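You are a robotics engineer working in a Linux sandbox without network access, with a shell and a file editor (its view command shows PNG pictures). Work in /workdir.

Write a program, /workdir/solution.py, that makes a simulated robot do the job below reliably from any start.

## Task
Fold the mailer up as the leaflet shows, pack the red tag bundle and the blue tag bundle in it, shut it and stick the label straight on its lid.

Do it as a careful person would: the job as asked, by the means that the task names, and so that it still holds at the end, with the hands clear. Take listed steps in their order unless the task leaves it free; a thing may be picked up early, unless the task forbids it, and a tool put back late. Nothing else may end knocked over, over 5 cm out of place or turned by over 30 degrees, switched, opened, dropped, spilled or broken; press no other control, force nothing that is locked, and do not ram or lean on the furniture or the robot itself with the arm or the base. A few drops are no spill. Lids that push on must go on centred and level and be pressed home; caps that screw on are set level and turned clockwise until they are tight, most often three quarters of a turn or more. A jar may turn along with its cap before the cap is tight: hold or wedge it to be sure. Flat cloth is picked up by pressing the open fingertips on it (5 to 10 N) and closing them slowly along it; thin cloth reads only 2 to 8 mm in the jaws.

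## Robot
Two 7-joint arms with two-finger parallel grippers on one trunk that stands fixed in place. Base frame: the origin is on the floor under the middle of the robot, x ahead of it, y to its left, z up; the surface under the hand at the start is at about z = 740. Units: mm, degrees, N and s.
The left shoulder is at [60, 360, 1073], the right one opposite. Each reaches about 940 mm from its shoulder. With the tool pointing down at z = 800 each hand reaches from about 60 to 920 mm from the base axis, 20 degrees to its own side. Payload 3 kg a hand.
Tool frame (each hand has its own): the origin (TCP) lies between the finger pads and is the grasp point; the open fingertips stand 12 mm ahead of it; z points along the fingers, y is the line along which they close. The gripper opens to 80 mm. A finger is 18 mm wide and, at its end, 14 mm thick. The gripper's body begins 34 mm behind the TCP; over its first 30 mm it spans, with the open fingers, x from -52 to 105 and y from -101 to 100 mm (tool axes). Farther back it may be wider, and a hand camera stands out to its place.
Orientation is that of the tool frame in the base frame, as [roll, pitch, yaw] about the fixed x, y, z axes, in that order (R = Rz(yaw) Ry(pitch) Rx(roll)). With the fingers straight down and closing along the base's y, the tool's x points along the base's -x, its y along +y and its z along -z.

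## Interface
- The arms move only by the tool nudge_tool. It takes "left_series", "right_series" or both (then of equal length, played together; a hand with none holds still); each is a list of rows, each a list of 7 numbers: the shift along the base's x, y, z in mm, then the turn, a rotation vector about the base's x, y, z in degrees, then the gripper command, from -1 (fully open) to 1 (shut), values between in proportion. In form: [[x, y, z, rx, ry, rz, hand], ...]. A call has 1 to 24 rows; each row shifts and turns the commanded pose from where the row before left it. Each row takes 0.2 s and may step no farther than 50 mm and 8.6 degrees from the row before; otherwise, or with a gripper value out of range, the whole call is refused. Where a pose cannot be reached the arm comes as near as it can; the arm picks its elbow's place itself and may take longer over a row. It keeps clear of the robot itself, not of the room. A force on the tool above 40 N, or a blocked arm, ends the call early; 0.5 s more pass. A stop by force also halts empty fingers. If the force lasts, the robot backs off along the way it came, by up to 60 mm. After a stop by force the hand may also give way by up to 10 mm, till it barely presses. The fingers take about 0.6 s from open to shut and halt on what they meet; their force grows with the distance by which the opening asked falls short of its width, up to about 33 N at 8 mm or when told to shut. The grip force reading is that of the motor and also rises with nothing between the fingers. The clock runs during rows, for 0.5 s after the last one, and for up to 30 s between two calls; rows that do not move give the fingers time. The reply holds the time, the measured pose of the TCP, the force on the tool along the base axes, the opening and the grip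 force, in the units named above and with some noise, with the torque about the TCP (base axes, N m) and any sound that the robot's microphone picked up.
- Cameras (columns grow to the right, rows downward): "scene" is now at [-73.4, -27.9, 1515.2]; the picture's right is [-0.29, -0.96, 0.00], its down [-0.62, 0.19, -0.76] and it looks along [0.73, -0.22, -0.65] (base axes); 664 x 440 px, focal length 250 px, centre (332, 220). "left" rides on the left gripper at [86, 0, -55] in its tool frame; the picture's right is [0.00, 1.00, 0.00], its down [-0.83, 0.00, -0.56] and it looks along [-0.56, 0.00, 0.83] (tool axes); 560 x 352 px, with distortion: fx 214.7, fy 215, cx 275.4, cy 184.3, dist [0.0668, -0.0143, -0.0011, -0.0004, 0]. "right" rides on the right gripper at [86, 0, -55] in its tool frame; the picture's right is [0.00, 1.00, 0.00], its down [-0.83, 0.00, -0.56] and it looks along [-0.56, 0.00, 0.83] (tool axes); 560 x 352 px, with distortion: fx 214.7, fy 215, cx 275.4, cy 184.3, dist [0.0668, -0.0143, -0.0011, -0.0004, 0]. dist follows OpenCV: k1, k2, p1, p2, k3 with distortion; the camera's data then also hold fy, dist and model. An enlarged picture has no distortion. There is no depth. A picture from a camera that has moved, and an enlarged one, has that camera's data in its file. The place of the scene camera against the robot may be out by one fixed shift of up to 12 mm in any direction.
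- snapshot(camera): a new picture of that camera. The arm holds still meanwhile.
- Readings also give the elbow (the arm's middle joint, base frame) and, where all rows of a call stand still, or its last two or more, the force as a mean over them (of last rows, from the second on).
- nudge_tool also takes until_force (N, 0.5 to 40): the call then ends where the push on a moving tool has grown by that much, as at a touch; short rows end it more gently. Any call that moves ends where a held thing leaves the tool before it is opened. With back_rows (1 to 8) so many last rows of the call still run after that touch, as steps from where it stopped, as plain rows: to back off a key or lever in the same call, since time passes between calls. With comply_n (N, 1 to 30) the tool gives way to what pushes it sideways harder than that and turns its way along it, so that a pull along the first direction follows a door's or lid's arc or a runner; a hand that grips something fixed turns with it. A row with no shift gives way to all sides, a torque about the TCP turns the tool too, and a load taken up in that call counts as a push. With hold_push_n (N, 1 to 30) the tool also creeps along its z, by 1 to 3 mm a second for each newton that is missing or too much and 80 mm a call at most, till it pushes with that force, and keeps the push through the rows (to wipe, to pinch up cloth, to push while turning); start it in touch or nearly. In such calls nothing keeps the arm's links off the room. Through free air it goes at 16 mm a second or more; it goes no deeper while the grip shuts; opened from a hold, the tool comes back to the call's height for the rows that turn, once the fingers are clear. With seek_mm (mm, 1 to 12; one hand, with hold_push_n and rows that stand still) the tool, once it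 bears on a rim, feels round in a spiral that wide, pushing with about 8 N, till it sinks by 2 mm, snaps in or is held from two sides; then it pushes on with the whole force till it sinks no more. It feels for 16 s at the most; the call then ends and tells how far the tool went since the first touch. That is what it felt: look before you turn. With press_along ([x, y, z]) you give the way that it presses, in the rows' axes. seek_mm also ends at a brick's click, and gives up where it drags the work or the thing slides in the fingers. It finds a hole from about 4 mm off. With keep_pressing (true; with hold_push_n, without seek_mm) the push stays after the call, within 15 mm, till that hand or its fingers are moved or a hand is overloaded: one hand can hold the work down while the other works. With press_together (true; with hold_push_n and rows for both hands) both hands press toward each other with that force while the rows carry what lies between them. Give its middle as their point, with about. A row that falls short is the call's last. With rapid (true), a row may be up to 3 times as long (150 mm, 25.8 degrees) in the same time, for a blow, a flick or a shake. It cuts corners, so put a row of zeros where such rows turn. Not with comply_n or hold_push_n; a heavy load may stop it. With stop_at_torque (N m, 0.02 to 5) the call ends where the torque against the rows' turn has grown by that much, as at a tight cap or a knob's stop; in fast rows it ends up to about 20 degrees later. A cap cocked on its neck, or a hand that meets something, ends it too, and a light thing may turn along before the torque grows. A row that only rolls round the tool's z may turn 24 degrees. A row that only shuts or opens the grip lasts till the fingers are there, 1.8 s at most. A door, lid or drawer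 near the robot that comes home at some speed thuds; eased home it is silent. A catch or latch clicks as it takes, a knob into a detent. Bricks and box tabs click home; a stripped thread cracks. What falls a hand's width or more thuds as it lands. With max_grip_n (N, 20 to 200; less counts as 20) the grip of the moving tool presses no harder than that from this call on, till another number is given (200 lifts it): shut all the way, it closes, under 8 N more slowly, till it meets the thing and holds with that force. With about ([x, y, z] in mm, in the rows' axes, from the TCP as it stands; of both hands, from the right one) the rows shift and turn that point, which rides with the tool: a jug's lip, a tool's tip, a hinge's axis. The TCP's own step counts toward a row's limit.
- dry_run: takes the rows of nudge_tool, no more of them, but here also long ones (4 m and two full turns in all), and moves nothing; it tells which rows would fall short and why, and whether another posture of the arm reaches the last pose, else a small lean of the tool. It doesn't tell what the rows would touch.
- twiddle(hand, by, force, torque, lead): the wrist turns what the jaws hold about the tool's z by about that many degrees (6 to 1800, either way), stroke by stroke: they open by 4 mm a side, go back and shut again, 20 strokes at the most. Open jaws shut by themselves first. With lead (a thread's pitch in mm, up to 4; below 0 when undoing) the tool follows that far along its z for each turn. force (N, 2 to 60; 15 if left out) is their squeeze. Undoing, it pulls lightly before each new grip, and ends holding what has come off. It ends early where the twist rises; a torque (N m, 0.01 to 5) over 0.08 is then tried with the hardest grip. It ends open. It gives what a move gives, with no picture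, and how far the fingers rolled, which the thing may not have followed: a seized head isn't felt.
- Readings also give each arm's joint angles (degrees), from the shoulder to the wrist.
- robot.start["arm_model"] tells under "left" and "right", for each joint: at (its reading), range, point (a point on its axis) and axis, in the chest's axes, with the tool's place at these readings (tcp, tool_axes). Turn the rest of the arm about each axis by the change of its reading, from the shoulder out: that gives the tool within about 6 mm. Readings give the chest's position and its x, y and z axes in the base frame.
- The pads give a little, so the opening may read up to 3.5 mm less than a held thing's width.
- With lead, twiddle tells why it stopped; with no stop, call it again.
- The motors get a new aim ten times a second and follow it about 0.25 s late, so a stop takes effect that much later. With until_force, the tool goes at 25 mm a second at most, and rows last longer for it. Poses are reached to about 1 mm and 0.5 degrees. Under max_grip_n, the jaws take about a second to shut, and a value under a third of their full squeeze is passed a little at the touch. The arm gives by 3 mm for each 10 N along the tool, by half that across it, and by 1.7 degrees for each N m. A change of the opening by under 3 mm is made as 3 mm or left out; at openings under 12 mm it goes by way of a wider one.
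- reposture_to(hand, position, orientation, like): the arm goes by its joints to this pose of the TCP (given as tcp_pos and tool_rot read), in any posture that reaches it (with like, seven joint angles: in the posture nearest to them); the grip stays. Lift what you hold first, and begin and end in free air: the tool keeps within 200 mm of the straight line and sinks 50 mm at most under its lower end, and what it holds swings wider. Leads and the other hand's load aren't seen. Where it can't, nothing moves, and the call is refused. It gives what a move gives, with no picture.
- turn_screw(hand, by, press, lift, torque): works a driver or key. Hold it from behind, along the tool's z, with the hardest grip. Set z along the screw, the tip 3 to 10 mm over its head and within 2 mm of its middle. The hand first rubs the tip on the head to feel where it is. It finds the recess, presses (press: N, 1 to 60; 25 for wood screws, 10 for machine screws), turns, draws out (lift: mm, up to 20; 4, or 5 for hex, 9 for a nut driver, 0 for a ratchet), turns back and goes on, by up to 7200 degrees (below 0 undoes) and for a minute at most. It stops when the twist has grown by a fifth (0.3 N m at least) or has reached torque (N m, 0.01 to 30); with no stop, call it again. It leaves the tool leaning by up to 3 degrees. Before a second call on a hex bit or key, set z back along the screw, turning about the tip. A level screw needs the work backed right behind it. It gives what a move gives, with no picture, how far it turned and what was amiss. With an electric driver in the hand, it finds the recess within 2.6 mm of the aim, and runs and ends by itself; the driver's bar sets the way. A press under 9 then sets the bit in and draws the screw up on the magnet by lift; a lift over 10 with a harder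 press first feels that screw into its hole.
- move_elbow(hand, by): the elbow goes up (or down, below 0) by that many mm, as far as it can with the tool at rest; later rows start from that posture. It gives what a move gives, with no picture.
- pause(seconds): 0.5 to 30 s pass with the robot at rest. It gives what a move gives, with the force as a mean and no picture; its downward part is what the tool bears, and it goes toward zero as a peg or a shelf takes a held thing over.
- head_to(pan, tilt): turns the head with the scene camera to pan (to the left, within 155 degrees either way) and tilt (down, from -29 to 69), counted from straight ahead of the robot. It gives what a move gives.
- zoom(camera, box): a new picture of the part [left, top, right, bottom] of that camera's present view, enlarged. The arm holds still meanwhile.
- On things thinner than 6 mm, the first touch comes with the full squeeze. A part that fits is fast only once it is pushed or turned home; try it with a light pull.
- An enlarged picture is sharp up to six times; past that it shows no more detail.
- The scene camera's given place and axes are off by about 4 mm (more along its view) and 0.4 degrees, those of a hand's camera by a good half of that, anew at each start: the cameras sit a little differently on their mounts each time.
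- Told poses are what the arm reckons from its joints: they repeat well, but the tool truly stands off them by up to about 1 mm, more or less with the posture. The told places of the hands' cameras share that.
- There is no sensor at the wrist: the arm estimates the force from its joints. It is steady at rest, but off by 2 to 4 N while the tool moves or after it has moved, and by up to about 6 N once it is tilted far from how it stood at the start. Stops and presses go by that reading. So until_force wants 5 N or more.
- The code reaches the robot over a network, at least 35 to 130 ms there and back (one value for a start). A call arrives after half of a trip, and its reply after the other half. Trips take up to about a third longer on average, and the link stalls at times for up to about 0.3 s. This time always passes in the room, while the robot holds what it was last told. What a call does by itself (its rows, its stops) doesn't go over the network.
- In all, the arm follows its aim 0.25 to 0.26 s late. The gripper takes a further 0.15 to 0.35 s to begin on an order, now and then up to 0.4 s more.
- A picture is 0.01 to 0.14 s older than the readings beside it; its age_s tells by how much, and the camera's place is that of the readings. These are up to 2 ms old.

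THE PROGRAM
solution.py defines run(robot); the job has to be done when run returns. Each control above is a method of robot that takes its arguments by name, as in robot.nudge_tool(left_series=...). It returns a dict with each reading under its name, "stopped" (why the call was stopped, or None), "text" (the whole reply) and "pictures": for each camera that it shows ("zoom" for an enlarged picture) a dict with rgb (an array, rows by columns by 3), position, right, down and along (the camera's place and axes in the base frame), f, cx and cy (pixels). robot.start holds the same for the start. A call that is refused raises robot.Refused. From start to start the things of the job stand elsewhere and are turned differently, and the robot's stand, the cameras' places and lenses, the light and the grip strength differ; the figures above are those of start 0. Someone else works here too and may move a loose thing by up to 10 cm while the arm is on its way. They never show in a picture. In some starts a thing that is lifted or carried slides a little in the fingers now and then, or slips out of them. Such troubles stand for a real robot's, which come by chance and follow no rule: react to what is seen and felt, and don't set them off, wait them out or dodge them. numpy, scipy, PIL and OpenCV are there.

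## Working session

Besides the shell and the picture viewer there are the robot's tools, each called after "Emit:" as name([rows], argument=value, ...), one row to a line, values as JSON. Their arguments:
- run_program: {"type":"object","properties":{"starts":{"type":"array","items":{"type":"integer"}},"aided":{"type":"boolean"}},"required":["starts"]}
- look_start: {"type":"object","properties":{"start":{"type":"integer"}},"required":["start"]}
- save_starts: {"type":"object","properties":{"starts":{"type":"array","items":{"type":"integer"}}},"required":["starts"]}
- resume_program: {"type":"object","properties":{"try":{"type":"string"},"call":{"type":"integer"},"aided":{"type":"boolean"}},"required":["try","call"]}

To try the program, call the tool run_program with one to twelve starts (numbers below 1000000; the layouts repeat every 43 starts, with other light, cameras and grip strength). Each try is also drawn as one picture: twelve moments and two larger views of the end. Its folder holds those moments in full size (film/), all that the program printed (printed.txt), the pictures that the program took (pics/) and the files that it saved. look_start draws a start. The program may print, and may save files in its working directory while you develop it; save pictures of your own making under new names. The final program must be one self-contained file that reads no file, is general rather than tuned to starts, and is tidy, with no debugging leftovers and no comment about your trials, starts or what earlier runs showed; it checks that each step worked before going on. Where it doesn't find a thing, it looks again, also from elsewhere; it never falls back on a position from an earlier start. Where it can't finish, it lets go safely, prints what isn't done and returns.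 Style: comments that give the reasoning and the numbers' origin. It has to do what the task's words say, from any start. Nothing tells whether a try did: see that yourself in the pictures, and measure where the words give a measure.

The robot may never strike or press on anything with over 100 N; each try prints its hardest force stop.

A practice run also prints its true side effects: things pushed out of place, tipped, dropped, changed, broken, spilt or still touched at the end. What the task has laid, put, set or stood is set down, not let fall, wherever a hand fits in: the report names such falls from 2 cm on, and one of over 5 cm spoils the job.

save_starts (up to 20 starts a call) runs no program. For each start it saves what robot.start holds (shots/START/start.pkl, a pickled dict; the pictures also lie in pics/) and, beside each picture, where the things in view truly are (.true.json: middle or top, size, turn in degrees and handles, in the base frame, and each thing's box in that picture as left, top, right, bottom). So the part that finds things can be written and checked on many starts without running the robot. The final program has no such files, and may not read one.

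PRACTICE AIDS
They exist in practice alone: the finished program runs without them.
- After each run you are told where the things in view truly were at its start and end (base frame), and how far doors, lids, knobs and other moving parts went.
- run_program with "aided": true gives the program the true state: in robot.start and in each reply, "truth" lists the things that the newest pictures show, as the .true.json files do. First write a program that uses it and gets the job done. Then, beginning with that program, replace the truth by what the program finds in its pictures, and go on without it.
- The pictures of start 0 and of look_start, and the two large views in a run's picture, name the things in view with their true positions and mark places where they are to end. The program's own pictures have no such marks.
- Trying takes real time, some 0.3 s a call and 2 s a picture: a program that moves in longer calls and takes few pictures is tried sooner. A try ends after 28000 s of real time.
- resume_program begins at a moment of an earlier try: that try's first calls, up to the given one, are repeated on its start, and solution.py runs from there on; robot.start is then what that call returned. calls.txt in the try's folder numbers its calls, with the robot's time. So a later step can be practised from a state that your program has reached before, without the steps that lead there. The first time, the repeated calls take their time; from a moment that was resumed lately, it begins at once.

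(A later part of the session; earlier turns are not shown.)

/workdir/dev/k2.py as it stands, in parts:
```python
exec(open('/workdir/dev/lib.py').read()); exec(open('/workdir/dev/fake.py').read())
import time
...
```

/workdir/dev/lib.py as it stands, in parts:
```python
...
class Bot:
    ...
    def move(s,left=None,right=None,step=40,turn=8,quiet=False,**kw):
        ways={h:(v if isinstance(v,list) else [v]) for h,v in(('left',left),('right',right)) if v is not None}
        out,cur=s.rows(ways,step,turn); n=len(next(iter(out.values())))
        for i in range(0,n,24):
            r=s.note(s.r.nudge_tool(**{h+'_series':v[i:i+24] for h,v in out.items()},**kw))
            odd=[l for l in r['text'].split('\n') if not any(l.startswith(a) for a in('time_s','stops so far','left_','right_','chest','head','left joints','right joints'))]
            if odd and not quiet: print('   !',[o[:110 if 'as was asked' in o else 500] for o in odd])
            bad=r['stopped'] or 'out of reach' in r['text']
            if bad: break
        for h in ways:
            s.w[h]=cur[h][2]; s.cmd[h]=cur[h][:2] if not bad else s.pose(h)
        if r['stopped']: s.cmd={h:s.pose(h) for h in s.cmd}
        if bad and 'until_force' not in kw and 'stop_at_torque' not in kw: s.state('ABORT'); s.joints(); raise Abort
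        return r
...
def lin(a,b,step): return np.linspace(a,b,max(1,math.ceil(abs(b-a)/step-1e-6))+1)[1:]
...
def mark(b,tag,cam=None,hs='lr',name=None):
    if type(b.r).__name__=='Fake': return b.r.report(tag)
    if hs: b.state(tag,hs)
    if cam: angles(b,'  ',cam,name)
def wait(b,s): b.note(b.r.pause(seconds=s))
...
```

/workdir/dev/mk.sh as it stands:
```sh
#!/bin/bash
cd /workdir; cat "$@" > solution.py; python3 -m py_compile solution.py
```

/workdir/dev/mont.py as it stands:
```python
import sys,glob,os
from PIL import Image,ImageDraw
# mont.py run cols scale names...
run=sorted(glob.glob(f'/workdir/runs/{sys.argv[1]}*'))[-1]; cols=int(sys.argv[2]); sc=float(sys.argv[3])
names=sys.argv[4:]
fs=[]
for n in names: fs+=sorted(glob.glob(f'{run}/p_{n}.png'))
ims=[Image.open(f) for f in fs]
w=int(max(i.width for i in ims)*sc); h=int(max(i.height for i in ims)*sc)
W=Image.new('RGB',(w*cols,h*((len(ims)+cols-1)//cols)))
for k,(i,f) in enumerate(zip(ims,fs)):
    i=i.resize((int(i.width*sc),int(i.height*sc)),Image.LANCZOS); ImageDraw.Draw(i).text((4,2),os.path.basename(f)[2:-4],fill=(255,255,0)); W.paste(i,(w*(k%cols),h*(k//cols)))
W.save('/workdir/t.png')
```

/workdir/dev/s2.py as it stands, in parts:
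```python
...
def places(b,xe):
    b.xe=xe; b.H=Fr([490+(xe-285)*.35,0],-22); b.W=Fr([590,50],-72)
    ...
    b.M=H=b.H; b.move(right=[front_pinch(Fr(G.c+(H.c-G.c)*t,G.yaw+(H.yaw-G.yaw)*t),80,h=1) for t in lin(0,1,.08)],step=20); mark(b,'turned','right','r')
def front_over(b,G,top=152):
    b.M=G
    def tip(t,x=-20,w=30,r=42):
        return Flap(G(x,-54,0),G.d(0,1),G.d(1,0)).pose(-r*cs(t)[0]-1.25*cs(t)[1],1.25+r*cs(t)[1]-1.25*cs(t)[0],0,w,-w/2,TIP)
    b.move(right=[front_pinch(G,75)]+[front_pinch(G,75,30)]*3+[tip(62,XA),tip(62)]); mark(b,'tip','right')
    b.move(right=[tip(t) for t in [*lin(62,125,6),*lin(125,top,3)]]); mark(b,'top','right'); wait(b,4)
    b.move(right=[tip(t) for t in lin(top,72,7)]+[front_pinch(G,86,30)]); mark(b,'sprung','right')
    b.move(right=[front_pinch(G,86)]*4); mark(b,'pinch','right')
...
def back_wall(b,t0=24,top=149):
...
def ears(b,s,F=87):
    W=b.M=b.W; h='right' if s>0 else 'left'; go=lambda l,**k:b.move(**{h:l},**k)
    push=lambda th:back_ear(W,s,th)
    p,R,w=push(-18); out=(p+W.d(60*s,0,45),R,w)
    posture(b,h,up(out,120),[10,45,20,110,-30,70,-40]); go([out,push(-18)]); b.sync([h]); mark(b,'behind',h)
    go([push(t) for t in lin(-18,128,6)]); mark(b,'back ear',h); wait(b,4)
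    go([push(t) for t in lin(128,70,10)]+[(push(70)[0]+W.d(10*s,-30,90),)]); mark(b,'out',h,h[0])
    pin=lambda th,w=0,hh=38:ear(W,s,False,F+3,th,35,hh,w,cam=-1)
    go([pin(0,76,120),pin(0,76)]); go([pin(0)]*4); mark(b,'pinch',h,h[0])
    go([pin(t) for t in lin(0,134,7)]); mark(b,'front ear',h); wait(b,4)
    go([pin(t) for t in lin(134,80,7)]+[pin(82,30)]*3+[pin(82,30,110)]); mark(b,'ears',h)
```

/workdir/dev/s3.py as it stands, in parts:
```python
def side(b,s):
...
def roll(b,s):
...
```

```bash
cd /workdir; python3 dev/mont.py 070 2 1 r1 r2 r3 r4; cp t.png t0.png; python3 dev/mont.py 073 2 1 r5 r6; cat runs/073_start9/printed.txt; cat runs/072_start9/printed.txt; cat runs/071_start9/printed.txt
```

```text
z16 r 84.6,-7.7,29.2 e-0.3,0.3,0.8 F1.0,0.5,2.3 w12.4 g2
   BW=90 FW=81 LBE=-1.0 LFE=-5.9 L=4.1 RFE=90 RIW=110 RLW=-1.3 ROW=90 RWT=66 @595,52,742 y-72 t0
z13 r 84.6,-7.2,28.9 e-0.3,0.8,3.5 F1.6,-1.6,7.6 w12.5 g2
   BW=90 FW=81 LBE=-1.0 LFE=-5.9 L=3.9 RFE=90 RIW=110 RLW=-1.3 ROW=90 RWT=65 @595,52,742 y-72 t0
z10 r 84.5,-7.0,28.6 e-0.4,1.0,6.2 F1.7,-2.0,12.5 w12.5 g2
   BW=90 FW=81 LBE=-1.0 LFE=-5.9 L=3.8 RFE=90 RIW=109 RLW=-1.3 ROW=90 RWT=67 @595,52,741 y-72 t0
z7 r 84.5,-6.9,28.2 e-0.4,1.1,8.8 F1.6,-4.7,18.0 w12.7 g3
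   BW=90 FW=82 LBE=-1.0 LFE=-5.9 L=3.8 RFE=90 RIW=105 RLW=-1.3 ROW=90 RWT=70 @595,52,741 y-72 t0
z4 r 84.4,-6.8,28.1 e-0.5,1.2,11.7 F2.7,-8.3,25.3 w12.7 g3
   BW=90 FW=82 LBE=-1.0 LFE=-5.9 L=3.8 RFE=90 RIW=105 RLW=-1.3 ROW=90 RWT=71 @595,52,741 y-72 t0
z2 r 84.4,-6.8,28.1 e-0.5,1.2,13.7 F3.3,-10.5,29.6 w12.7 g3
   BW=90 FW=82 LBE=-1.0 LFE=-5.9 L=3.8 RFE=90 RIW=105 RLW=-1.3 ROW=90 RWT=71 @595,52,741 y-72 t0
shut r 85.4,-6.2,28.1 e0.5,1.8,13.7 F2.0,-10.3,29.5 w10.9 g30
   BW=90 FW=82 LBE=-1.0 LFE=-5.9 L=3.9 RFE=90 RIW=107 RLW=-1.3 ROW=90 RWT=70 @595,52,742 y-72 t0
shut r 85.5,-6.1,28.1 e0.6,1.9,13.7 F2.4,-10.1,29.5 w10.6 g28
   BW=90 FW=82 LBE=-1.0 LFE=-5.9 L=3.9 RFE=90 RIW=108 RLW=-1.3 ROW=90 RWT=70 @595,52,742 y-72 t0
off r 84.4,-9.9,88.1 e-0.5,-1.9,-14.3 F0.8,0.2,0.8 w30.2 g0
   BW=90 FW=82 LBE=-1.0 LFE=-5.9 L=3.6 RFE=81 RIW=66 RLW=-1.3 ROW=54 RWT=40 @596,51,742 y-72 t0
z17 r 83.9,-8.0,29.8 e-1.0,-0.0,0.4 F1.8,0.6,2.3 w12.5 g1
   BW=90 FW=81 LBE=-1.0 LFE=-5.9 L=4.1 RFE=90 RIW=110 RLW=-1.3 ROW=90 RWT=66 @595,52,742 y-72 t0
z15 r 84.7,-8.5,28.9 e-0.2,-0.5,1.5 F-1.1,-0.2,3.9 w12.5 g2
   BW=90 FW=81 LBE=-1.0 LFE=-5.9 L=4.0 RFE=90 RIW=110 RLW=-1.3 ROW=90 RWT=65 @594,51,742 y-72 t0
z13 r 84.6,-7.4,28.8 e-0.3,0.6,3.4 F-0.4,-0.4,7.9 w12.5 g2
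   BW=90 FW=81 LBE=-1.0 LFE=-5.9 L=3.9 RFE=90 RIW=110 RLW=-1.3 ROW=90 RWT=65 @595,52,741 y-72 t0
z11 r 84.6,-7.3,28.7 e-0.3,0.7,5.3 F-0.9,-0.0,10.7 w12.5 g2
   BW=90 FW=81 LBE=-1.0 LFE=-5.9 L=3.8 RFE=90 RIW=110 RLW=-1.3 ROW=90 RWT=66 @595,52,742 y-72 t0
z9 r 84.6,-7.3,28.5 e-0.3,0.7,7.1 F-1.1,-1.5,14.4 w12.6 g2
   BW=90 FW=82 LBE=-1.0 LFE=-5.9 L=3.8 RFE=90 RIW=108 RLW=-1.3 ROW=90 RWT=68 @595,52,742 y-72 t0
shut r 85.4,-6.3,28.4 e0.5,1.7,7.0 F2.5,-1.9,17.8 w9.1 g40
   BW=90 FW=82 LBE=-1.0 LFE=-5.9 L=4.0 RFE=90 RIW=111 RLW=-1.3 ROW=90 RWT=69 @596,53,742 y-72 t0
13 r 85.2,-6.3,28.7 e0.3,1.7,7.3 F-1.1,-0.7,2.4 w13.3 g1
   BW=90 FW=82 LBE=-1.0 L=3.8 RBE=90 RFE=90 RIW=109 RLW=-1.3 ROW=90 RWT=67 @596,52,742 y-72 t0
shut r 85.5,-6.3,28.6 e0.6,1.7,7.2 F1.7,-1.1,3.2 w9.1 g40
   BW=90 FW=82 LBE=-1.0 LFE=-5.9 L=3.9 RFE=90 RIW=112 RLW=-1.3 ROW=90 RWT=68 @596,53,742 y-72 t0
off r 85.7,-8.1,102.6 e0.8,-0.1,0.2 F1.2,1.5,-1.0 w30.1 g0
   BW=91 FW=82 LBE=-1.0 LFE=-5.9 L=3.6 RFE=80 RIW=66 RLW=-1.3 ROW=51 RWT=38 @596,51,742 y-72 t0
shut l -50.2,50.0,203.2 e0.3,0.1,0.1 F-0.6,0.8,-0.3 w2.8 g40 | r 85.3,-7.6,30.1 e0.0,0.4,-0.3 F2.8,-0.3,1.3 w9.0 g40
   BW=90 FW=81 LBE=-1.0 L=3.8 RBE=90 RFE=90 RIW=114 RLW=-1.3 ROW=90 RWT=66 @595,52,742 y-72 t0
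z r 85.3,-7.3,30.1 e0.0,0.7,2.7 F3.3,-1.1,6.4 w9.0 g40
   BW=90 FW=82 LBE=-1.0 L=3.9 RBE=90 RFE=90 RIW=114 RLW=-1.3 ROW=90 RWT=65 @595,52,742 y-72 t0
z r 85.2,-7.1,30.1 e-0.1,0.9,5.7 F4.4,-1.3,10.7 w9.1 g40
   BW=90 FW=82 LBE=-1.0 L=4.0 RBE=90 RFE=90 RIW=115 RLW=-1.3 ROW=90 RWT=65 @596,53,742 y-72 t0
off l -50.2,50.1,203.2 e0.3,0.2,0.1 F-0.1,2.0,-0.2 w2.8 g40 | r 83.2,-8.4,102.0 e-0.1,-0.4,-0.4 F-0.4,0.8,0.5 w30.0 g0
   BW=90 FW=82 LBE=-1.0 L=3.7 RBE=87 RFE=80 RIW=66 RLW=-1.3 ROW=51 RWT=38 @596,52,742 y-72 t0
```

View /workdir/t0.png

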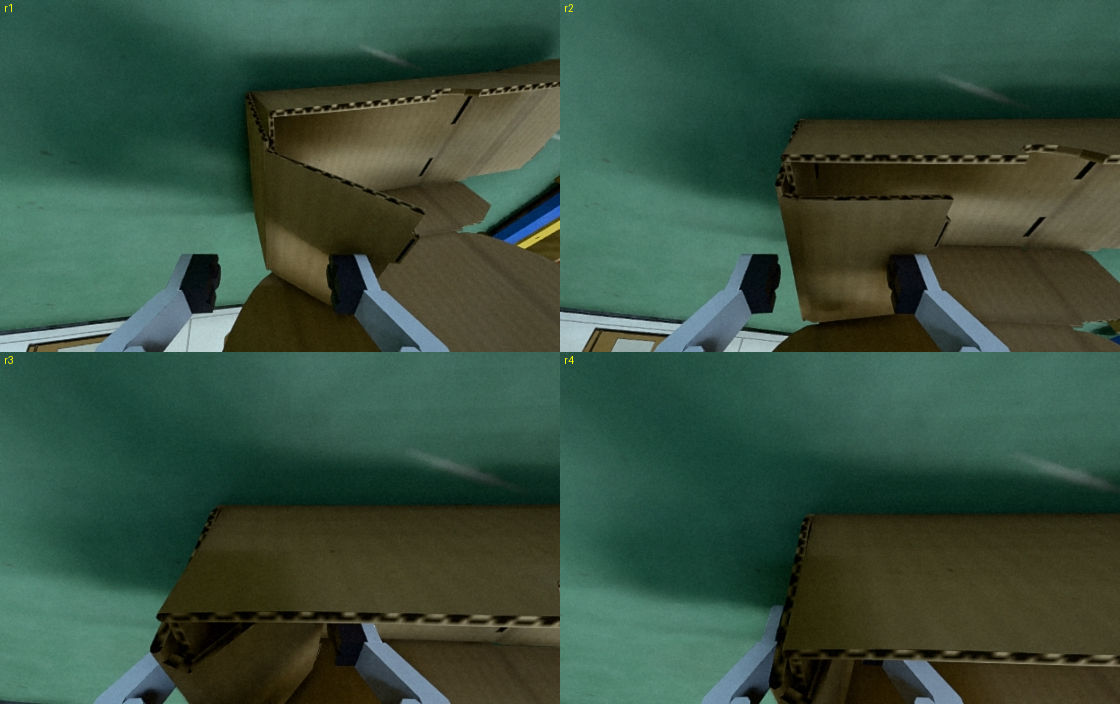

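```bash
cd /workdir; python3 - <<'E'
import re
s=open('dev/lib.py').read()
s=s.replace("""        if bad and 'until_force'""","""        if r['stopped'] and 'left the tool' in r['text']: return s.move(**{h:v[-1:]*2 for h,v in ways.items()},step=step,turn=turn,**kw)
        if bad and 'until_force'""")
open('dev/lib.py','w').write(s)
s=open('dev/s2.py').read()
s=s.replace("def front_over(b,G,top=152):","def front_over(b,G,top=170):")
s=s.replace("b.move(right=[tip(t) for t in [*lin(62,125,6),*lin(125,top,3)]]); mark(b,'top','right'); wait(b,4)",
"""b.move(right=[tip(t) for t in [*lin(62,125,6),*lin(125,152,3)]]); mark(b,'top','right')
    for t in lin(152,top,6): b.move(right=[tip(t-3),tip(t),tip(t)]); mark(b,'top%d'%t,'right','r',name='top%d'%t)
    wait(b,4); mark(b,'waited','right','r')""")
open('dev/s2.py','w').write(s)
E
cat runs/069_start9/printed.txt | head -24
cat > dev/r.py <<'E'
def run(robot):
    b=Bot(robot); places(b,437); back_wall(b)
E
dev/mk.sh dev/lib.py dev/s2.py dev/s3.py dev/r.py
```

```text
ready l -49.7,279.7,249.9 e0.0,0.0,0.0 F-2.2,2.6,-0.1 w79.6 g0 | r 50.6,-61.1,48.7 e0.1,-0.2,0.0 F1.4,0.5,1.0 w2.8 g39
   BW=23 FW=79 @546,1,742 y-22 t1
pinch l -50.6,234.9,90.0 e-0.6,-0.3,0.5 F-0.8,0.6,0.1 w2.8 g40 | r 49.9,-61.7,48.4 e-0.6,-0.8,-0.3 F0.4,-0.6,1.6 w2.8 g40
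tip l -50.5,235.1,90.2 e-0.5,-0.1,0.7 F-1.5,1.3,-1.2 w2.8 g41 | r -20.4,-60.6,49.6 e-0.4,-0.7,-0.5 F1.6,0.0,0.7 w29.8 g0
   BW=24 FW=72 L=1.2 TF=8.1 @545,1,742 y-22 t0
top l -50.6,236.5,91.1 e-0.6,1.3,1.6 F-2.4,4.9,-0.4 w2.8 g40 | r -19.8,-4.9,39.3 e0.2,-2.4,4.8 F-0.7,-10.5,14.0 w31.0 g5
   BW=24 FW=142 LFE=-8.5 L=1.9 RFE=-8.5 TF=7.8 @546,2,741 y-22 t0
sprung l -50.7,235.2,89.7 e-0.7,0.1,0.2 F-1.2,1.1,0.3 w2.8 g40 | r 49.6,-57.4,48.2 e-0.4,-0.1,0.1 F-0.4,-2.2,0.6 w29.8 g0
   BW=24 FW=85 LFE=-5.9 L=2.2 RFE=-5.9 TF=7.9 @545,0,742 y-22 t0
pinch l -50.5,235.0,89.6 e-0.5,-0.2,0.1 F-1.0,0.3,0.1 w2.8 g40 | r 49.6,-57.5,48.1 e-0.4,-0.2,-0.0 F0.4,-0.5,0.5 w2.5 g40
   BW=24 FW=85 LFE=-5.9 L=2.2 RFE=-5.9 TF=7.9 @545,0,742 y-22 t0
55 l -50.5,170.7,166.7 e-0.5,0.8,1.0 F-1.9,3.6,0.0 w2.8 g40 | r 49.4,-57.8,47.4 e-0.6,-0.5,-0.7 F0.6,-2.5,1.6 w2.5 g40
   BW=49 FW=87 LFE=-5.9 L=6.1 RFE=-5.9 TF=-1.3 @544,-1,743 y-22 t1
carried l -50.5,52.8,203.7 e-0.5,-1.2,0.5 F-0.8,0.7,2.1 w2.8 g40 | r 50.3,-57.6,48.3 e0.3,-0.3,-0.8 F3.1,-1.3,-1.0 w2.5 g40
   BW=84 FW=87 LFE=-5.9 L=8.4 RFE=-5.9 TF=-2.6 @590,48,743 y-72 t1
eased l -50.5,97.8,196.8 e-0.5,-0.3,0.7 F-2.7,1.8,3.4 w2.8 g40 | r 50.0,-57.6,48.7 e-0.0,-0.3,-0.4 F1.9,0.1,0.7 w2.5 g40
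   BW=72 FW=86 LFE=-5.9 L=6.8 RFE=-5.9 TF=4.5 @590,48,742 y-72 t0
free l -50.6,98.1,196.7 e-0.6,0.1,0.6 F-2.4,2.3,4.2 w2.8 g40 | r 50.4,-61.0,92.0 e0.4,-0.5,-1.0 F-0.7,1.1,-0.1 w40.6 g0
   BW=71 FW=85 LFE=-5.9 L=6.9 RFE=-5.9 TF=4.5 @590,48,742 y-72 t0
flap l -50.8,97.8,196.7 e-0.8,-0.3,0.6 F-0.8,0.5,4.2 w2.8 g40 | r 179.6,0.2,15.3 e-0.4,0.2,3.3 F1.8,-2.9,11.0 w56.8 g1
   BW=71 FW=85 L=6.9 RFE=-5.9 ROW=-0.7 TF=4.6 @589,48,742 y-72 t0
over l -49.4,-113.3,113.9 e0.6,-0.1,0.9 F2.3,7.6,4.6 w2.9 g40 | r 179.1,0.6,15.3 e-0.9,0.6,3.3 F0.8,-1.8,9.9 w56.8 g1
   FW=85 LFE=-5.9 L=15 RBE=-3.5 RFE=-5.9 ROW=-1.4 TF=-16 @588,48,742 y-71 t0
back l -50.4,53.0,203.1 e-0.4,-1.0,-0.1 F0.8,1.4,0.7 w2.8 g40 | r 179.0,0.6,15.3 e-1.0,0.6,3.3 F-0.2,-1.8,10.7 w56.8 g0
```

Emit:
resume_program(try="062_start9", call=41, aided=true)

```text
start 9: the program ran to its end; ended at 158 s after 43 calls; force stops 0; side effects: order box flap is still touched; picture: runs/074_start9/film.png
truly, at the start (base frame, mm): mailer middle [561.0, -145.0, 741.0], turned -88.0 degrees; red tag bundle middle [630.0, 182.0, 748.0], turned -117.0 degrees; mailer inside top [565.0, -145.0, 743.0], turned -88.0 degrees; blue tag bundle middle [755.0, 134.0, 748.0], turned -159.0 degrees; label middle [728.0, -439.0, 815.0], turned -119.0 degrees; mailer right back ear middle [646.0, -251.0, 741.0], turned to 0.0 degrees (shut 90.0, open 0.0); mailer right wall top middle [566.0, -294.0, 741.0], turned to 0.0 degrees (shut 90.0, open 0.0); mailer right inner wall middle [567.0, -326.0, 741.0], turned to 0.0 degrees (shut 90.0, open 0.0); mailer right outer wall middle [565.0, -262.0, 741.0], turned to -0.0 degrees (shut 90.0, open 0.0); mailer right lid wing middle [728.0, -238.0, 741.0], turned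 to 0.0 degrees (shut 90.0, open 0.0); mailer right front ear middle [483.0, -257.0, 741.0], turned to -0.0 degrees (shut 90.0, open 0.0); mailer back wall middle [644.0, -143.0, 741.0], turned to -0.0 degrees (shut 90.0, open 0.0); label feeder middle [764.0, -458.0, 777.0], turned -119.0 degrees; mailer lid middle [724.0, -140.0, 741.0], turned to -0.0 degrees (shut 90.0, open 0.0); mailer left inner wall middle [555.0, 35.0, 741.0], turned to 0.0 degrees (shut 90.0, open 0.0); mailer front wall middle [479.0, -148.0, 741.0], turned to 0.0 degrees (shut 90.0, open 0.0)
truly, at the end (base frame, mm): mailer middle [589.0, 49.0, 742.0], turned -72.0 degrees; red tag bundle middle [491.0, 378.0, 748.0], turned 90.0 degrees; mailer inside top [593.0, 50.0, 743.0], turned -72.0 degrees; blue tag bundle middle [490.0, 488.0, 748.0], turned 90.0 degrees; label middle [728.0, -439.0, 815.0], turned -119.0 degrees; mailer tuck flap middle [637.0, 64.0, 928.0], turned to 1.7 degrees (shut 90.0, open 0.0); mailer left lid wing middle [610.0, 158.0, 852.0], turned to 0.1 degrees (shut 90.0, open 0.0); mailer right lid wing middle [671.0, -28.0, 852.0], turned to 0.0 degrees (shut 90.0, open 0.0); mailer lid middle [640.0, 65.0, 851.0], turned to 3.4 degrees (shut 90.0, open 0.0); mailer right inner wall middle [645.0, -123.0, 742.0], turned to 0.1 degrees (shut 90.0, open 0.0); mailer right back ear middle [675.0, -38.0, 769.0], turned to -1.1 degrees (shut 90.0, open 0.0); mailer right wall top middle [635.0, -93.0, 742.0], turned to -0.1 degrees (shut 90.0, open 0.0); mailer right front ear middle [554.0, -71.0, 768.0], turned to -38.0 degrees (shut 90.0, open 0.0); mailer right outer wall middle [625.0, -63.0, 742.0], turned to 0.0 degrees (shut 90.0, open 0.0); mailer back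 wall middle [641.0, 66.0, 770.0], turned to 88.5 degrees (shut 90.0, open 0.0); mailer left back ear middle [608.0, 169.0, 769.0], turned to -1.1 degrees (shut 90.0, open 0.0)
truly, parts that move: mailer right back ear turns from 90 (shut) to 0 (open) degrees: 0 at the start, -8.1 to 0 on the way, -1.1 at the end; mailer right wall top turns from 90 (shut) to 0 (open) degrees: 0 at the start, -0.1 to 0.4 on the way, -0.1 at the end; mailer right inner wall turns from 90 (shut) to 0 (open) degrees: 0 at the start, 0 to 0.3 on the way, 0.1 at the end; mailer right outer wall turns from 90 (shut) to 0 (open) degrees: -0 at the start, -0.9 to 0.4 on the way, 0 at the end; mailer right lid wing turns from 90 (shut) to 0 (open) degrees: 0 at the start, 0 to 0 on the way, 0 at the end; mailer right front ear turns from 90 (shut) to 0 (open) degrees: -0 at the start, -73.3 to -0 on the way, -38 at the end; mailer back wall turns from 90 (shut) to 0 (open) degrees: -0 at the start, -0 to 88.5 on the way, 88.5 at the end; mailer lid turns from 90 (shut) to 0 (open) degrees: -0 at the start, -0.2 to 15 on the way, 3.4 at the end
9.5,-0.9,34.8 e0.5,-1.9,8.4 F-0.5,-13.5,23.0 w31.3 g6
   BW=24 FW=150 LFE=-28 L=2.0 RFE=-28 TF=7.8 @546,3,741 y-22 t0
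top170 r -19.5,0.8,32.8 e0.5,-1.3,10.6 F0.2,-14.7,25.5 w31.4 g7
   BW=24 FW=153 LFE=-40 L=2.0 RFE=-40 TF=7.8 @546,3,741 y-22 t0
waited r -19.5,2.5,27.4 e0.5,0.3,5.2 F2.1,-5.4,12.2 w30.4 g2
   BW=24 FW=161 LFE=-73 L=2.0 RFE=-73 TF=7.8 @546,3,741 y-22 t0
sprung l -50.6,235.0,90.3 e-0.6,-0.2,0.8 F-1.4,2.8,0.2 w2.8 g40 | r 50.6,-57.7,48.1 e0.6,-0.5,-0.0 F-0.1,-0.6,2.1 w29.8 g0
   BW=23 FW=95 LFE=-38 L=2.0 RFE=-38 TF=7.8 @545,0,742 y-22 t0
pinch l -50.5,234.5,89.9 e-0.5,-0.7,0.4 F-1.7,-0.5,-1.2 w2.8 g40 | r 50.3,-57.5,48.0 e0.3,-0.3,-0.1 F0.1,1.0,1.4 w2.8 g40
   BW=23 FW=86 LFE=-38 L=2.0 RFE=-38 TF=7.8 @544,0,742 y-22 t0
55 l -50.2,170.9,166.0 e-0.2,1.1,0.3 F-0.6,3.3,0.7 w2.8 g40 | r 50.5,-58.6,48.1 e0.5,-1.4,-0.0 F1.5,-2.9,0.3 w2.8 g40
   BW=48 FW=88 LFE=-38 L=6.2 RFE=-38 TF=-1.0 @544,-2,743 y-22 t1
carried l -50.1,53.4,203.2 e-0.1,-0.6,-0.0 F-1.5,0.9,1.6 w2.8 g40 | r 50.5,-57.7,48.4 e0.5,-0.5,-0.7 F1.5,-1.9,0.6 w2.8 g40
   BW=84 FW=88 LFE=-38 L=8.4 RFE=-38 TF=-2.6 @589,48,743 y-72 t1
eased l -50.2,97.5,196.9 e-0.2,-0.6,0.8 F-0.3,0.6,3.1 w2.8 g40 | r 50.2,-57.3,48.7 e0.2,-0.1,-0.4 F1.6,-0.1,1.5 w2.8 g40
   BW=72 FW=87 LFE=-38 L=6.8 RFE=-38 TF=4.2 @590,48,742 y-72 t0
free l -50.3,97.5,196.9 e-0.3,-0.5,0.8 F0.0,0.4,3.7 w2.8 g40 | r 50.3,-60.6,92.3 e0.3,-0.2,-0.7 F-0.5,-0.3,1.8 w39.8 g0
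   BW=72 FW=87 LFE=-38 L=6.8 RFE=-38 TF=4.2 @590,48,742 y-72 t0
flap l -50.3,97.3,196.8 e-0.3,-0.8,0.7 F-1.1,0.8,2.7 w2.8 g40 | r 180.4,-0.1,15.1 e0.4,-0.1,3.1 F1.1,-0.5,8.3 w55.8 g0
   BW=72 FW=87 L=6.9 RFE=-38 TF=4.3 @589,48,742 y-72 t0
over l -49.7,-113.1,114.1 e0.3,0.1,1.1 F3.0,6.5,3.8 w2.8 g41 | r 180.1,0.3,15.1 e0.1,0.3,3.1 F0.1,0.6,7.9 w55.8 g0
   FW=87 LFE=-38 L=15 RBE=-3.3 RFE=-38 ROW=-0.9 TF=-17 @588,48,742 y-72 t0
back l -49.8,52.6,203.5 e0.2,-1.4,0.2 F1.3,-0.7,1.5 w2.8 g40 | r 179.4,0.2,15.2 e-0.6,0.2,3.2 F-0.7,0.4,8.3 w55.8 g0
   BW=88 FW=87 LBE=-1.1 L=3.1 RBE=-1.1 RFE=-38 TF=-2.0 @588,49,742 y-72 t0
loose l -50.7,48.9,203.6 e-0.7,-0.8,0.5 F-0.8,0.7,0.0 w29.8 g0 | r 179.5,0.3,15.2 e-0.5,0.3,3.2 F0.0,0.1,8.8 w55.8 g0
   BW=86 FW=87 LBE=-1.1 L=2.5 RBE=-1.1 RFE=-38 TF=-2.8 @588,49,742 y-72 t0
held l -50.4,49.6,203.7 e-0.4,-0.2,1.6 F-0.3,-0.1,2.7 w2.8 g40 | r 179.6,0.2,15.2 e-0.4,0.2,3.2 F-0.0,0.5,8.2 w55.8 g0
   BW=88 FW=87 LBE=-1.1 L=3.0 RBE=-1.1 RFE=-38 TF=2.3 @589,49,742 y-72 t0
   BW=88 FW=87 LBE=-1.1 L=3.3 RBE=-1.1 RFE=-38 TF=1.7 @589,49,742 y-72 t0
```

```bash
cd /workdir; tail -3 runs/074_start9/calls.txt; head -12 runs/074_start9/printed.txt | tail -6; sed -n 36,70p runs/069_start9/printed.txt
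python3 - <<'E'
s=open('dev/s2.py').read()
s=s.replace("go([pin(t) for t in lin(0,134,7)])","go([pin(t) for t in lin(0,143,7)])").replace("lin(134,80,7)]+[pin(82,30)]*3+[pin(82,30,110)]","lin(143,86,7)]+[pin(86,30)]*3+[pin(86,30,110)]")
open('dev/s2.py','w').write(s)
E
cat > dev/r.py <<'E'
def run(robot):
    b=Bot(robot); places(b,437); ears(b,1,89); side(b,1); roll(b,1)
E
dev/mk.sh dev/lib.py dev/s2.py dev/s3.py dev/r.py
```

```text
82 156.1 s snapshot
83 157.7 s nudge_tool
84 157.8 s snapshot
   BW=24 FW=142 LFE=-8.5 L=1.9 RFE=-8.5 TF=7.8 @546,2,741 y-22 t0
top158 r -19.5,-2.1,37.1 e0.5,-1.5,6.6 F-0.9,-13.1,19.3 w31.2 g6
   BW=24 FW=146 LFE=-19 L=2.0 RFE=-19 TF=7.8 @546,3,741 y-22 t0
top164 r -19.5,-0.9,34.8 e0.5,-1.9,8.4 F-0.5,-13.5,23.0 w31.3 g6
   BW=24 FW=150 LFE=-28 L=2.0 RFE=-28 TF=7.8 @546,3,741 y-22 t0
top170 r -19.5,0.8,32.8 e0.5,-1.3,10.6 F0.2,-14.7,25.5 w31.4 g7
   BW=91 FW=84 LBE=-1.1 L=3.9 RBE=74 RFE=-5.9 TF=-0.9 @595,52,742 y-72 t0
pinch r 120.1,-54.3,40.1 e0.1,-0.3,0.9 F0.1,-0.0,1.7 w2.8 g40
   BW=89 FW=90 LBE=-1.1 L=3.6 RBE=74 RLW=-0.9 TF=1.0 @590,50,742 y-72 t0
front ear l -50.6,49.2,203.3 e-0.6,-0.6,1.2 F-1.5,-0.4,3.1 w2.8 g40 | r 61.9,-29.0,40.0 e1.2,-0.2,0.8 F4.0,-0.0,-1.0 w2.8 g40
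   BW=87 FW=90 LFE=-5.9 L=4.7 RBE=74 RFE=133 RLW=-1.3 TF=1.3 @589,50,742 y-72 t0
ears l -50.0,49.0,203.3 e0.0,-0.7,1.2 F0.1,0.1,3.6 w2.8 g40 | r 90.0,-20.0,111.8 e0.2,-0.7,0.5 F1.0,-1.9,0.1 w29.8 g0
   BW=88 FW=85 LBE=-1.1 L=4.5 RBE=74 RFE=77 RLW=-1.3 @590,50,742 y-72 t0
lifted l -49.7,49.2,233.9 e0.3,-0.6,0.8 F-0.2,0.2,-0.3 w2.8 g40 | r 213.4,0.1,36.9 e-0.0,0.1,-0.8 F-1.2,0.9,1.6 w59.8 g0
   BW=77 FW=85 LBE=-1.1 L=1.8 RBE=74 RFE=77 RLW=-1.3 TF=-1.9 @602,54,757 y-72 t16
hooked r 183.2,0.4,50.4 e-0.2,0.4,-0.3 F0.2,0.6,-0.2 w59.8 g0
   BW=80 FW=84 LBE=-1.1 L=1.8 RBE=74 RFE=77 RIW=1.0 RLW=-1.3 ROW=1.1 RWT=0.8 TF=-3.7 @606,58,758 y-72 t16
lowered l -49.9,49.2,203.9 e0.1,-0.6,1.8 F-1.8,1.4,3.3 w2.8 g40 | r 183.6,0.3,50.4 e0.2,0.3,-0.3 F0.4,0.3,-0.2 w59.8 g0
   BW=92 FW=84 LBE=-1.1 L=4.2 RBE=74 RFE=77 RIW=1.0 RLW=-1.3 RWT=0.8 TF=-3.0 @601,55,742 y-72 t0
raised l -49.9,49.1,203.6 e0.1,-0.7,1.5 F-0.6,2.0,3.2 w2.8 g40 | r 95.0,-0.1,126.3 e0.2,-0.1,-0.2 F0.6,2.0,0.9 w23.8 g0
   BW=93 FW=84 LBE=-1.1 L=4.2 RBE=74 RFE=77 RIW=1.0 RLW=-1.3 RWT=0.8 TF=-2.9 @601,55,742 y-72 t0
sprung r 183.1,-0.4,110.7 e0.3,0.6,-0.3 F0.7,2.0,0.4 w49.8 g0
   BW=93 FW=84 LBE=-1.1 L=4.1 RBE=74 RFE=77 RIW=1.0 RLW=-1.3 RWT=0.8 TF=-3.0 @601,54,742 y-72 t0
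behind r 259.1,-8.0,56.1 e0.0,0.0,0.0 F-0.2,-0.5,2.1 w49.8 g0
   BW=93 FW=84 LBE=-1.1 L=4.0 RBE=74 RFE=77 RIW=1.0 RLW=-1.3 RWT=0.8 TF=-2.8 @601,54,742 y-72 t0
upright l -49.8,48.9,202.9 e0.2,-0.9,0.8 F0.2,0.6,2.9 w2.8 g40 | r 129.9,-7.6,96.5 e0.4,0.4,0.0 F3.0,1.8,-0.2 w49.8 g0
   BW=93 FW=84 LBE=-1.1 L=3.8 RBE=74 RFE=77 RIW=1.0 RLW=-1.3 RWT=0.8 TF=-2.7 @601,54,742 y-72 t0
45 l -49.8,48.9,202.9 e0.2,-0.9,0.8 F-0.1,1.1,2.2 w2.8 g40 | r 93.2,-7.7,99.6 e0.3,0.3,0.1 F1.3,1.1,0.6 w49.8 g0
   BW=93 FW=84 LBE=-1.1 L=3.8 RBE=74 RFE=77 RIW=1.0 RLW=-1.3 RWT=0.8 TF=-2.7 @601,54,742 y-72 t0
90 l -49.9,48.9,202.8 e0.1,-0.9,0.7 F-0.0,0.6,2.9 w2.8 g40 | r 70.0,-7.9,71.1 e0.7,0.1,-0.8 F0.5,-1.0,1.1 w49.8 g0
   BW=93 FW=84 LBE=-1.1 L=3.8 RBE=74 RFE=77 RIW=1.0 RLW=-1.3 RWT=0.8 TF=-2.6 @601,54,742 y-72 t0
down l -49.9,48.6,202.9 e0.1,-1.2,0.8 F0.2,0.0,2.3 w2.8 g40 | r 67.6,-0.8,57.8 e1.3,7.2,21.4 F6.2,0.7,39.1 w50.5 g2
   BW=91 FW=93 LFE=-5.9 L=3.7 RBE=74 RFE=77 RIW=1.0 RLW=-1.3 RWT=0.8 TF=-1.4 @596,52,742 y-72 t0
   ! ['stopped in row 2 (right hand): the force on the tool passed its limit at 40 N (the readings are from after the stop); the commanded pose is now the measured one']
ABORT l -49.1,49.4,203.2 e0.0,0.0,0.0 F0.6,0.8,2.1 w2.8 g40 | r 68.5,-0.6,56.8 e0.0,0.0,0.0 F0.5,-0.5,2.2 w59.2 g2
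 l q[20, 15, 3, 124, 39, 26, -84] el[210, 301, 1357] r q[28, 39, 5, 107, -11, 30, 22] el[289, -232, 1267]
```

Emit:
resume_program(try="074_start9", call=84, aided=true)

```text
start 9: the program ran to its end; ended at 230 s after 41 calls; force stops 1, the hardest at 43 N; side effects: order box right front ear is still touched; order box flap is still touched; picture: runs/075_start9/film.png
truly, at the start (base frame, mm): mailer middle [561.0, -145.0, 741.0], turned -88.0 degrees; red tag bundle middle [630.0, 182.0, 748.0], turned -117.0 degrees; mailer inside top [565.0, -145.0, 743.0], turned -88.0 degrees; blue tag bundle middle [755.0, 134.0, 748.0], turned -159.0 degrees; label middle [728.0, -439.0, 815.0], turned -119.0 degrees; mailer right back ear middle [646.0, -251.0, 741.0], turned to 0.0 degrees (shut 90.0, open 0.0); mailer right wall top middle [566.0, -294.0, 741.0], turned to 0.0 degrees (shut 90.0, open 0.0); mailer right inner wall middle [567.0, -326.0, 741.0], turned to 0.0 degrees (shut 90.0, open 0.0); mailer right outer wall middle [565.0, -262.0, 741.0], turned to -0.0 degrees (shut 90.0, open 0.0); mailer right lid wing middle [728.0, -238.0, 741.0], turned to 0.0 degrees (shut 90.0, open 0.0); mailer right front ear middle [483.0, -257.0, 741.0], turned to -0.0 degrees (shut 90.0, open 0.0); mailer back wall middle [644.0, -143.0, 741.0], turned to -0.0 degrees (shut 90.0, open 0.0); label feeder middle [764.0, -458.0, 777.0], turned -119.0 degrees; mailer lid middle [724.0, -140.0, 741.0], turned to -0.0 degrees (shut 90.0, open 0.0); mailer left inner wall middle [555.0, 35.0, 741.0], turned to 0.0 degrees (shut 90.0, open 0.0); mailer front wall middle [479.0, -148.0, 741.0], turned to 0.0 degrees (shut 90.0, open 0.0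)
truly, at the end (base frame, mm): mailer middle [591.0, 50.0, 742.0], turned -72.0 degrees; red tag bundle middle [491.0, 378.0, 748.0], turned 90.0 degrees; mailer inside top [594.0, 51.0, 743.0], turned -72.0 degrees; blue tag bundle middle [490.0, 488.0, 748.0], turned 90.0 degrees; mailer right front ear middle [590.0, -45.0, 768.0], turned to 76.4 degrees (shut 90.0, open 0.0); mailer right back ear middle [649.0, -27.0, 770.0], turned to 74.7 degrees (shut 90.0, open 0.0); mailer tuck flap middle [639.0, 65.0, 928.0], turned to 1.9 degrees (shut 90.0, open 0.0); mailer right outer wall middle [626.0, -62.0, 742.0], turned to -0.0 degrees (shut 90.0, open 0.0); mailer right lid wing middle [673.0, -26.0, 852.0], turned to -1.4 degrees (shut 90.0, open 0.0); mailer front wall middle [540.0, 34.0, 770.0], turned to 92.6 degrees (shut 90.0, open 0.0); mailer back wall middle [643.0, 67.0, 770.0], turned to 87.7 degrees (shut 90.0, open 0.0); mailer right wall top middle [636.0, -92.0, 742.0], turned to 1.2 degrees (shut 90.0, open 0.0); mailer left lid wing middle [612.0, 160.0, 852.0], turned to 0.1 degrees (shut 90.0, open 0.0); mailer lid middle [642.0, 67.0, 851.0], turned to 4.3 degrees (shut 90.0, open 0.0); mailer right inner wall middle [646.0, -122.0, 743.0], turned to 1.0 degrees (shut 90.0, open 0.0); mailer left back ear middle [610.0, 170.0, 769.0], turned to -1.0 degrees (shut 90.0, open 0.0)
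truly, parts that move: mailer right back ear turns from 90 (shut) to 0 (open) degrees: 0 at the start, -7.1 to 131.7 on the way, 74.7 at the end; mailer right wall top turns from 90 (shut) to 0 (open) degrees: 0 at the start, -0.1 to 1.2 on the way, 1.2 at the end; mailer right inner wall turns from 90 (shut) to 0 (open) degrees: 0 at the start, 0 to 1 on the way, 1 at the end; mailer right outer wall turns from 90 (shut) to 0 (open) degrees: -0 at the start, -1 to 1.5 on the way, -0 at the end; mailer right lid wing turns from 90 (shut) to 0 (open) degrees: 0 at the start, -4.3 to 0 on the way, -1.4 at the end; mailer right front ear turns from 90 (shut) to 0 (open) degrees: -0 at the start, -73.3 to 134.3 on the way, 76.4 at the end; mailer back wall turns from 90 (shut) to 0 (open) degrees: -0 at the start, -0 to 90.7 on the way, 87.7 at the end; mailer lid turns from 90 (shut) to 0 (open) degrees: -0 at the start, -0.2 to 15 on the way, 4.3 at the end
g40 | r 88.2,-16.2,111.8 e0.8,-1.0,1.8 F0.5,0.9,0.7 w29.8 g0
   BW=88 FW=90 LBE=-1.1 L=4.7 RBE=75 RFE=78 RLW=-1.4 ROW=0.9 TF=0.9 @590,51,742 y-72 t0
lifted l -70.7,50.1,206.9 e0.7,0.3,1.4 F1.7,1.3,7.6 w2.8 g40 | r 213.4,-0.2,37.6 e-0.0,-0.2,-0.1 F1.4,1.8,1.0 w59.8 g0
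   BW=88 FW=90 LBE=-1.1 L=4.5 RBE=75 RFE=78 RLW=-1.4 ROW=0.9 TF=1.3 @589,56,749 y-72 t4
hooked r 183.4,-0.8,52.9 e0.0,-0.8,0.2 F1.8,2.1,-0.5 w59.9 g0
   BW=88 FW=90 LBE=-1.0 L=4.5 RBE=75 RFE=78 RLW=-1.4 ROW=1.5 TF=1.3 @588,56,749 y-72 t4
lowered l -50.1,50.7,204.1 e-0.1,0.9,2.0 F-1.8,2.7,6.6 w2.8 g40 | r 183.2,-0.9,52.7 e-0.2,-0.9,-0.0 F1.2,2.3,-0.8 w59.8 g0
   BW=88 FW=90 LBE=-1.0 L=4.4 RBE=75 RFE=78 RIW=1.0 RLW=-1.4 RWT=1.2 TF=1.6 @591,51,742 y-72 t0
raised l -50.2,50.6,203.7 e-0.2,0.8,1.6 F-2.8,1.4,5.2 w2.8 g40 | r 94.8,-0.3,126.1 e0.0,-0.3,-0.4 F2.0,-0.6,-0.2 w23.8 g0
   BW=88 FW=90 LBE=-1.0 L=4.4 RBE=75 RFE=78 RIW=1.0 RLW=-1.4 RWT=1.2 TF=1.5 @592,51,742 y-72 t0
sprung r 183.2,-1.6,110.2 e0.4,-0.5,-0.8 F0.9,2.7,0.8 w49.8 g0
   BW=88 FW=90 LBE=-1.0 L=4.4 RBE=75 RFE=78 RIW=1.0 RLW=-1.4 RWT=1.2 TF=1.3 @592,50,742 y-72 t0
behind r 259.4,-8.4,56.1 e0.0,0.0,0.0 F1.6,2.0,0.6 w49.8 g0
   BW=88 FW=90 LBE=-1.0 L=4.3 RBE=75 RFE=78 RIW=1.0 RLW=-1.4 RWT=1.2 TF=1.3 @593,50,742 y-72 t0
upright l -50.1,50.6,203.0 e-0.1,0.8,0.9 F-0.9,0.5,4.2 w2.8 g40 | r 128.7,-8.0,96.6 e-0.8,0.0,0.1 F1.0,2.1,0.3 w49.8 g0
   BW=88 FW=90 LBE=-1.0 L=4.3 RBE=75 RFE=78 RIW=1.0 RLW=-1.4 RWT=1.2 TF=1.4 @592,50,742 y-72 t0
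45 l -50.1,50.6,203.0 e-0.1,0.8,0.9 F-1.6,0.2,6.4 w2.8 g40 | r 92.5,-7.5,99.8 e-0.3,0.5,0.3 F1.7,0.5,0.5 w49.8 g0
   BW=88 FW=90 LBE=-1.0 L=4.3 RBE=75 RFE=78 RIW=1.0 RLW=-1.4 RWT=1.2 TF=1.5 @592,50,742 y-72 t0
90 l -50.1,50.6,203.0 e-0.1,0.8,0.9 F-1.0,0.5,5.2 w2.8 g39 | r 68.5,-8.0,72.3 e-0.8,0.0,0.4 F0.7,-0.4,-1.2 w49.8 g0
   BW=88 FW=90 LBE=-1.0 L=4.3 RBE=75 RFE=78 RIW=1.0 RLW=-1.4 RWT=1.2 TF=1.6 @591,50,742 y-72 t0
down l -50.1,49.9,203.0 e-0.1,0.1,0.9 F-0.3,0.6,5.2 w2.8 g40 | r 66.0,-2.7,55.3 e-0.3,5.3,18.9 F4.2,-1.2,33.9 w50.3 g2
   BW=88 FW=93 LFE=-38 L=4.3 RBE=75 RFE=79 RIW=1.0 RLW=-1.4 RWT=1.2 TF=1.6 @591,50,741 y-72 t0
   ! ['stopped in row 2 (right hand): the force on the tool passed its limit at 43 N (the readings are from after the stop); the commanded pose is now the measured one']
ABORT l -50.2,51.2,203.3 e0.0,0.0,0.0 F0.2,0.8,2.5 w2.8 g40 | r 71.8,-0.8,54.9 e0.0,0.0,0.0 F0.2,0.7,3.3 w38.3 g0
 l q[20, 15, 2, 124, 37, 26, -82] el[211, 300, 1357] r q[28, 39, 4, 107, -11, 30, 23] el[289, -232, 1267]
```

```bash
cd /workdir; head -14 runs/075_start9/printed.txt; cat runs/075_start9/calls.txt | sed -n 84,100p; cat dev/k5.py
```

```text
behind l -50.2,48.8,203.6 e-0.1,0.1,0.0 F-0.5,0.2,4.3 w2.8 g40 | r 128.8,29.3,31.7 e0.0,0.0,0.0 F2.7,2.4,1.5 w79.8 g0
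   BW=88 FW=87 LBE=-1.2 L=3.6 RBE=-1.2 RFE=-38 TF=2.3 @587,48,742 y-72 t0
back ear l -50.4,48.8,203.4 e-0.3,0.1,-0.2 F0.2,0.6,3.6 w2.8 g41 | r 51.0,19.8,46.4 e0.3,0.4,0.5 F0.9,-0.6,0.4 w30.1 g0
   BW=89 FW=87 LBE=-1.2 L=5.0 RBE=132 RFE=-38 @592,50,742 y-72 t0
out r 78.2,-29.4,137.4 e0.3,-0.4,0.7 F0.9,0.8,0.8 w72.4 g0
   BW=90 FW=87 LBE=-1.2 L=4.3 RBE=75 RFE=-38 TF=-0.9 @595,51,742 y-72 t0
pinch r 120.5,-52.8,40.0 e0.5,-0.1,0.8 F-0.4,-0.4,0.5 w2.8 g40
   BW=88 FW=91 LBE=-1.1 L=3.9 RBE=75 RLW=-4.3 TF=1.2 @590,50,742 y-72 t0
front ear l -53.1,50.4,205.3 e-3.0,1.7,1.7 F-4.9,0.1,5.8 w3.2 g40 | r 62.6,-31.1,40.3 e5.5,0.6,1.8 F11.7,1.9,1.5 w3.1 g40
   BW=84 FW=90 LFE=-38 L=4.8 RBE=75 RFE=134 RLW=-1.4 ROW=0.9 TF=4.5 @583,49,743 y-68 t1
ears l -50.4,49.4,204.1 e-0.3,0.7,0.5 F-2.0,1.1,3.1 w2.8 g40 | r 88.2,-16.2,111.8 e0.8,-1.0,1.8 F0.5,0.9,0.7 w29.8 g0
   BW=88 FW=90 LBE=-1.1 L=4.7 RBE=75 RFE=78 RLW=-1.4 ROW=0.9 TF=0.9 @590,51,742 y-72 t0
lifted l -70.7,50.1,206.9 e0.7,0.3,1.4 F1.7,1.3,7.6 w2.8 g40 | r 213.4,-0.2,37.6 e-0.0,-0.2,-0.1 F1.4,1.8,1.0 w59.8 g0
   BW=88 FW=90 LBE=-1.1 L=4.5 RBE=75 RFE=78 RLW=-1.4 ROW=0.9 TF=1.3 @589,56,749 y-72 t4
84 157.8 s snapshot
85 159.5 s reposture_to
86 161.4 s nudge_tool
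87 161.5 s snapshot
88 167.0 s nudge_tool
89 168.3 s nudge_tool
90 168.5 s snapshot
91 173.1 s pause
92 176.1 s nudge_tool
93 176.2 s snapshot
94 180.3 s nudge_tool
95 182.6 s nudge_tool
96 182.8 s snapshot
97 187.6 s nudge_tool
98 187.7 s snapshot
99 192.3 s pause
100 196.2 s nudge_tool
for f in('lib','card','s2'): exec(open(f'/workdir/dev/{f}.py').read())
W=Fr([0,0],0); s=1
for th in(-18,0,10,20,33,45,60,75,90,110,128):
    P=back_ear(W,s,th); print(th,W.inv(P[0]),clear(P,card(F=88,B=88,ber=max(th,0),fer=0),W,10))
```

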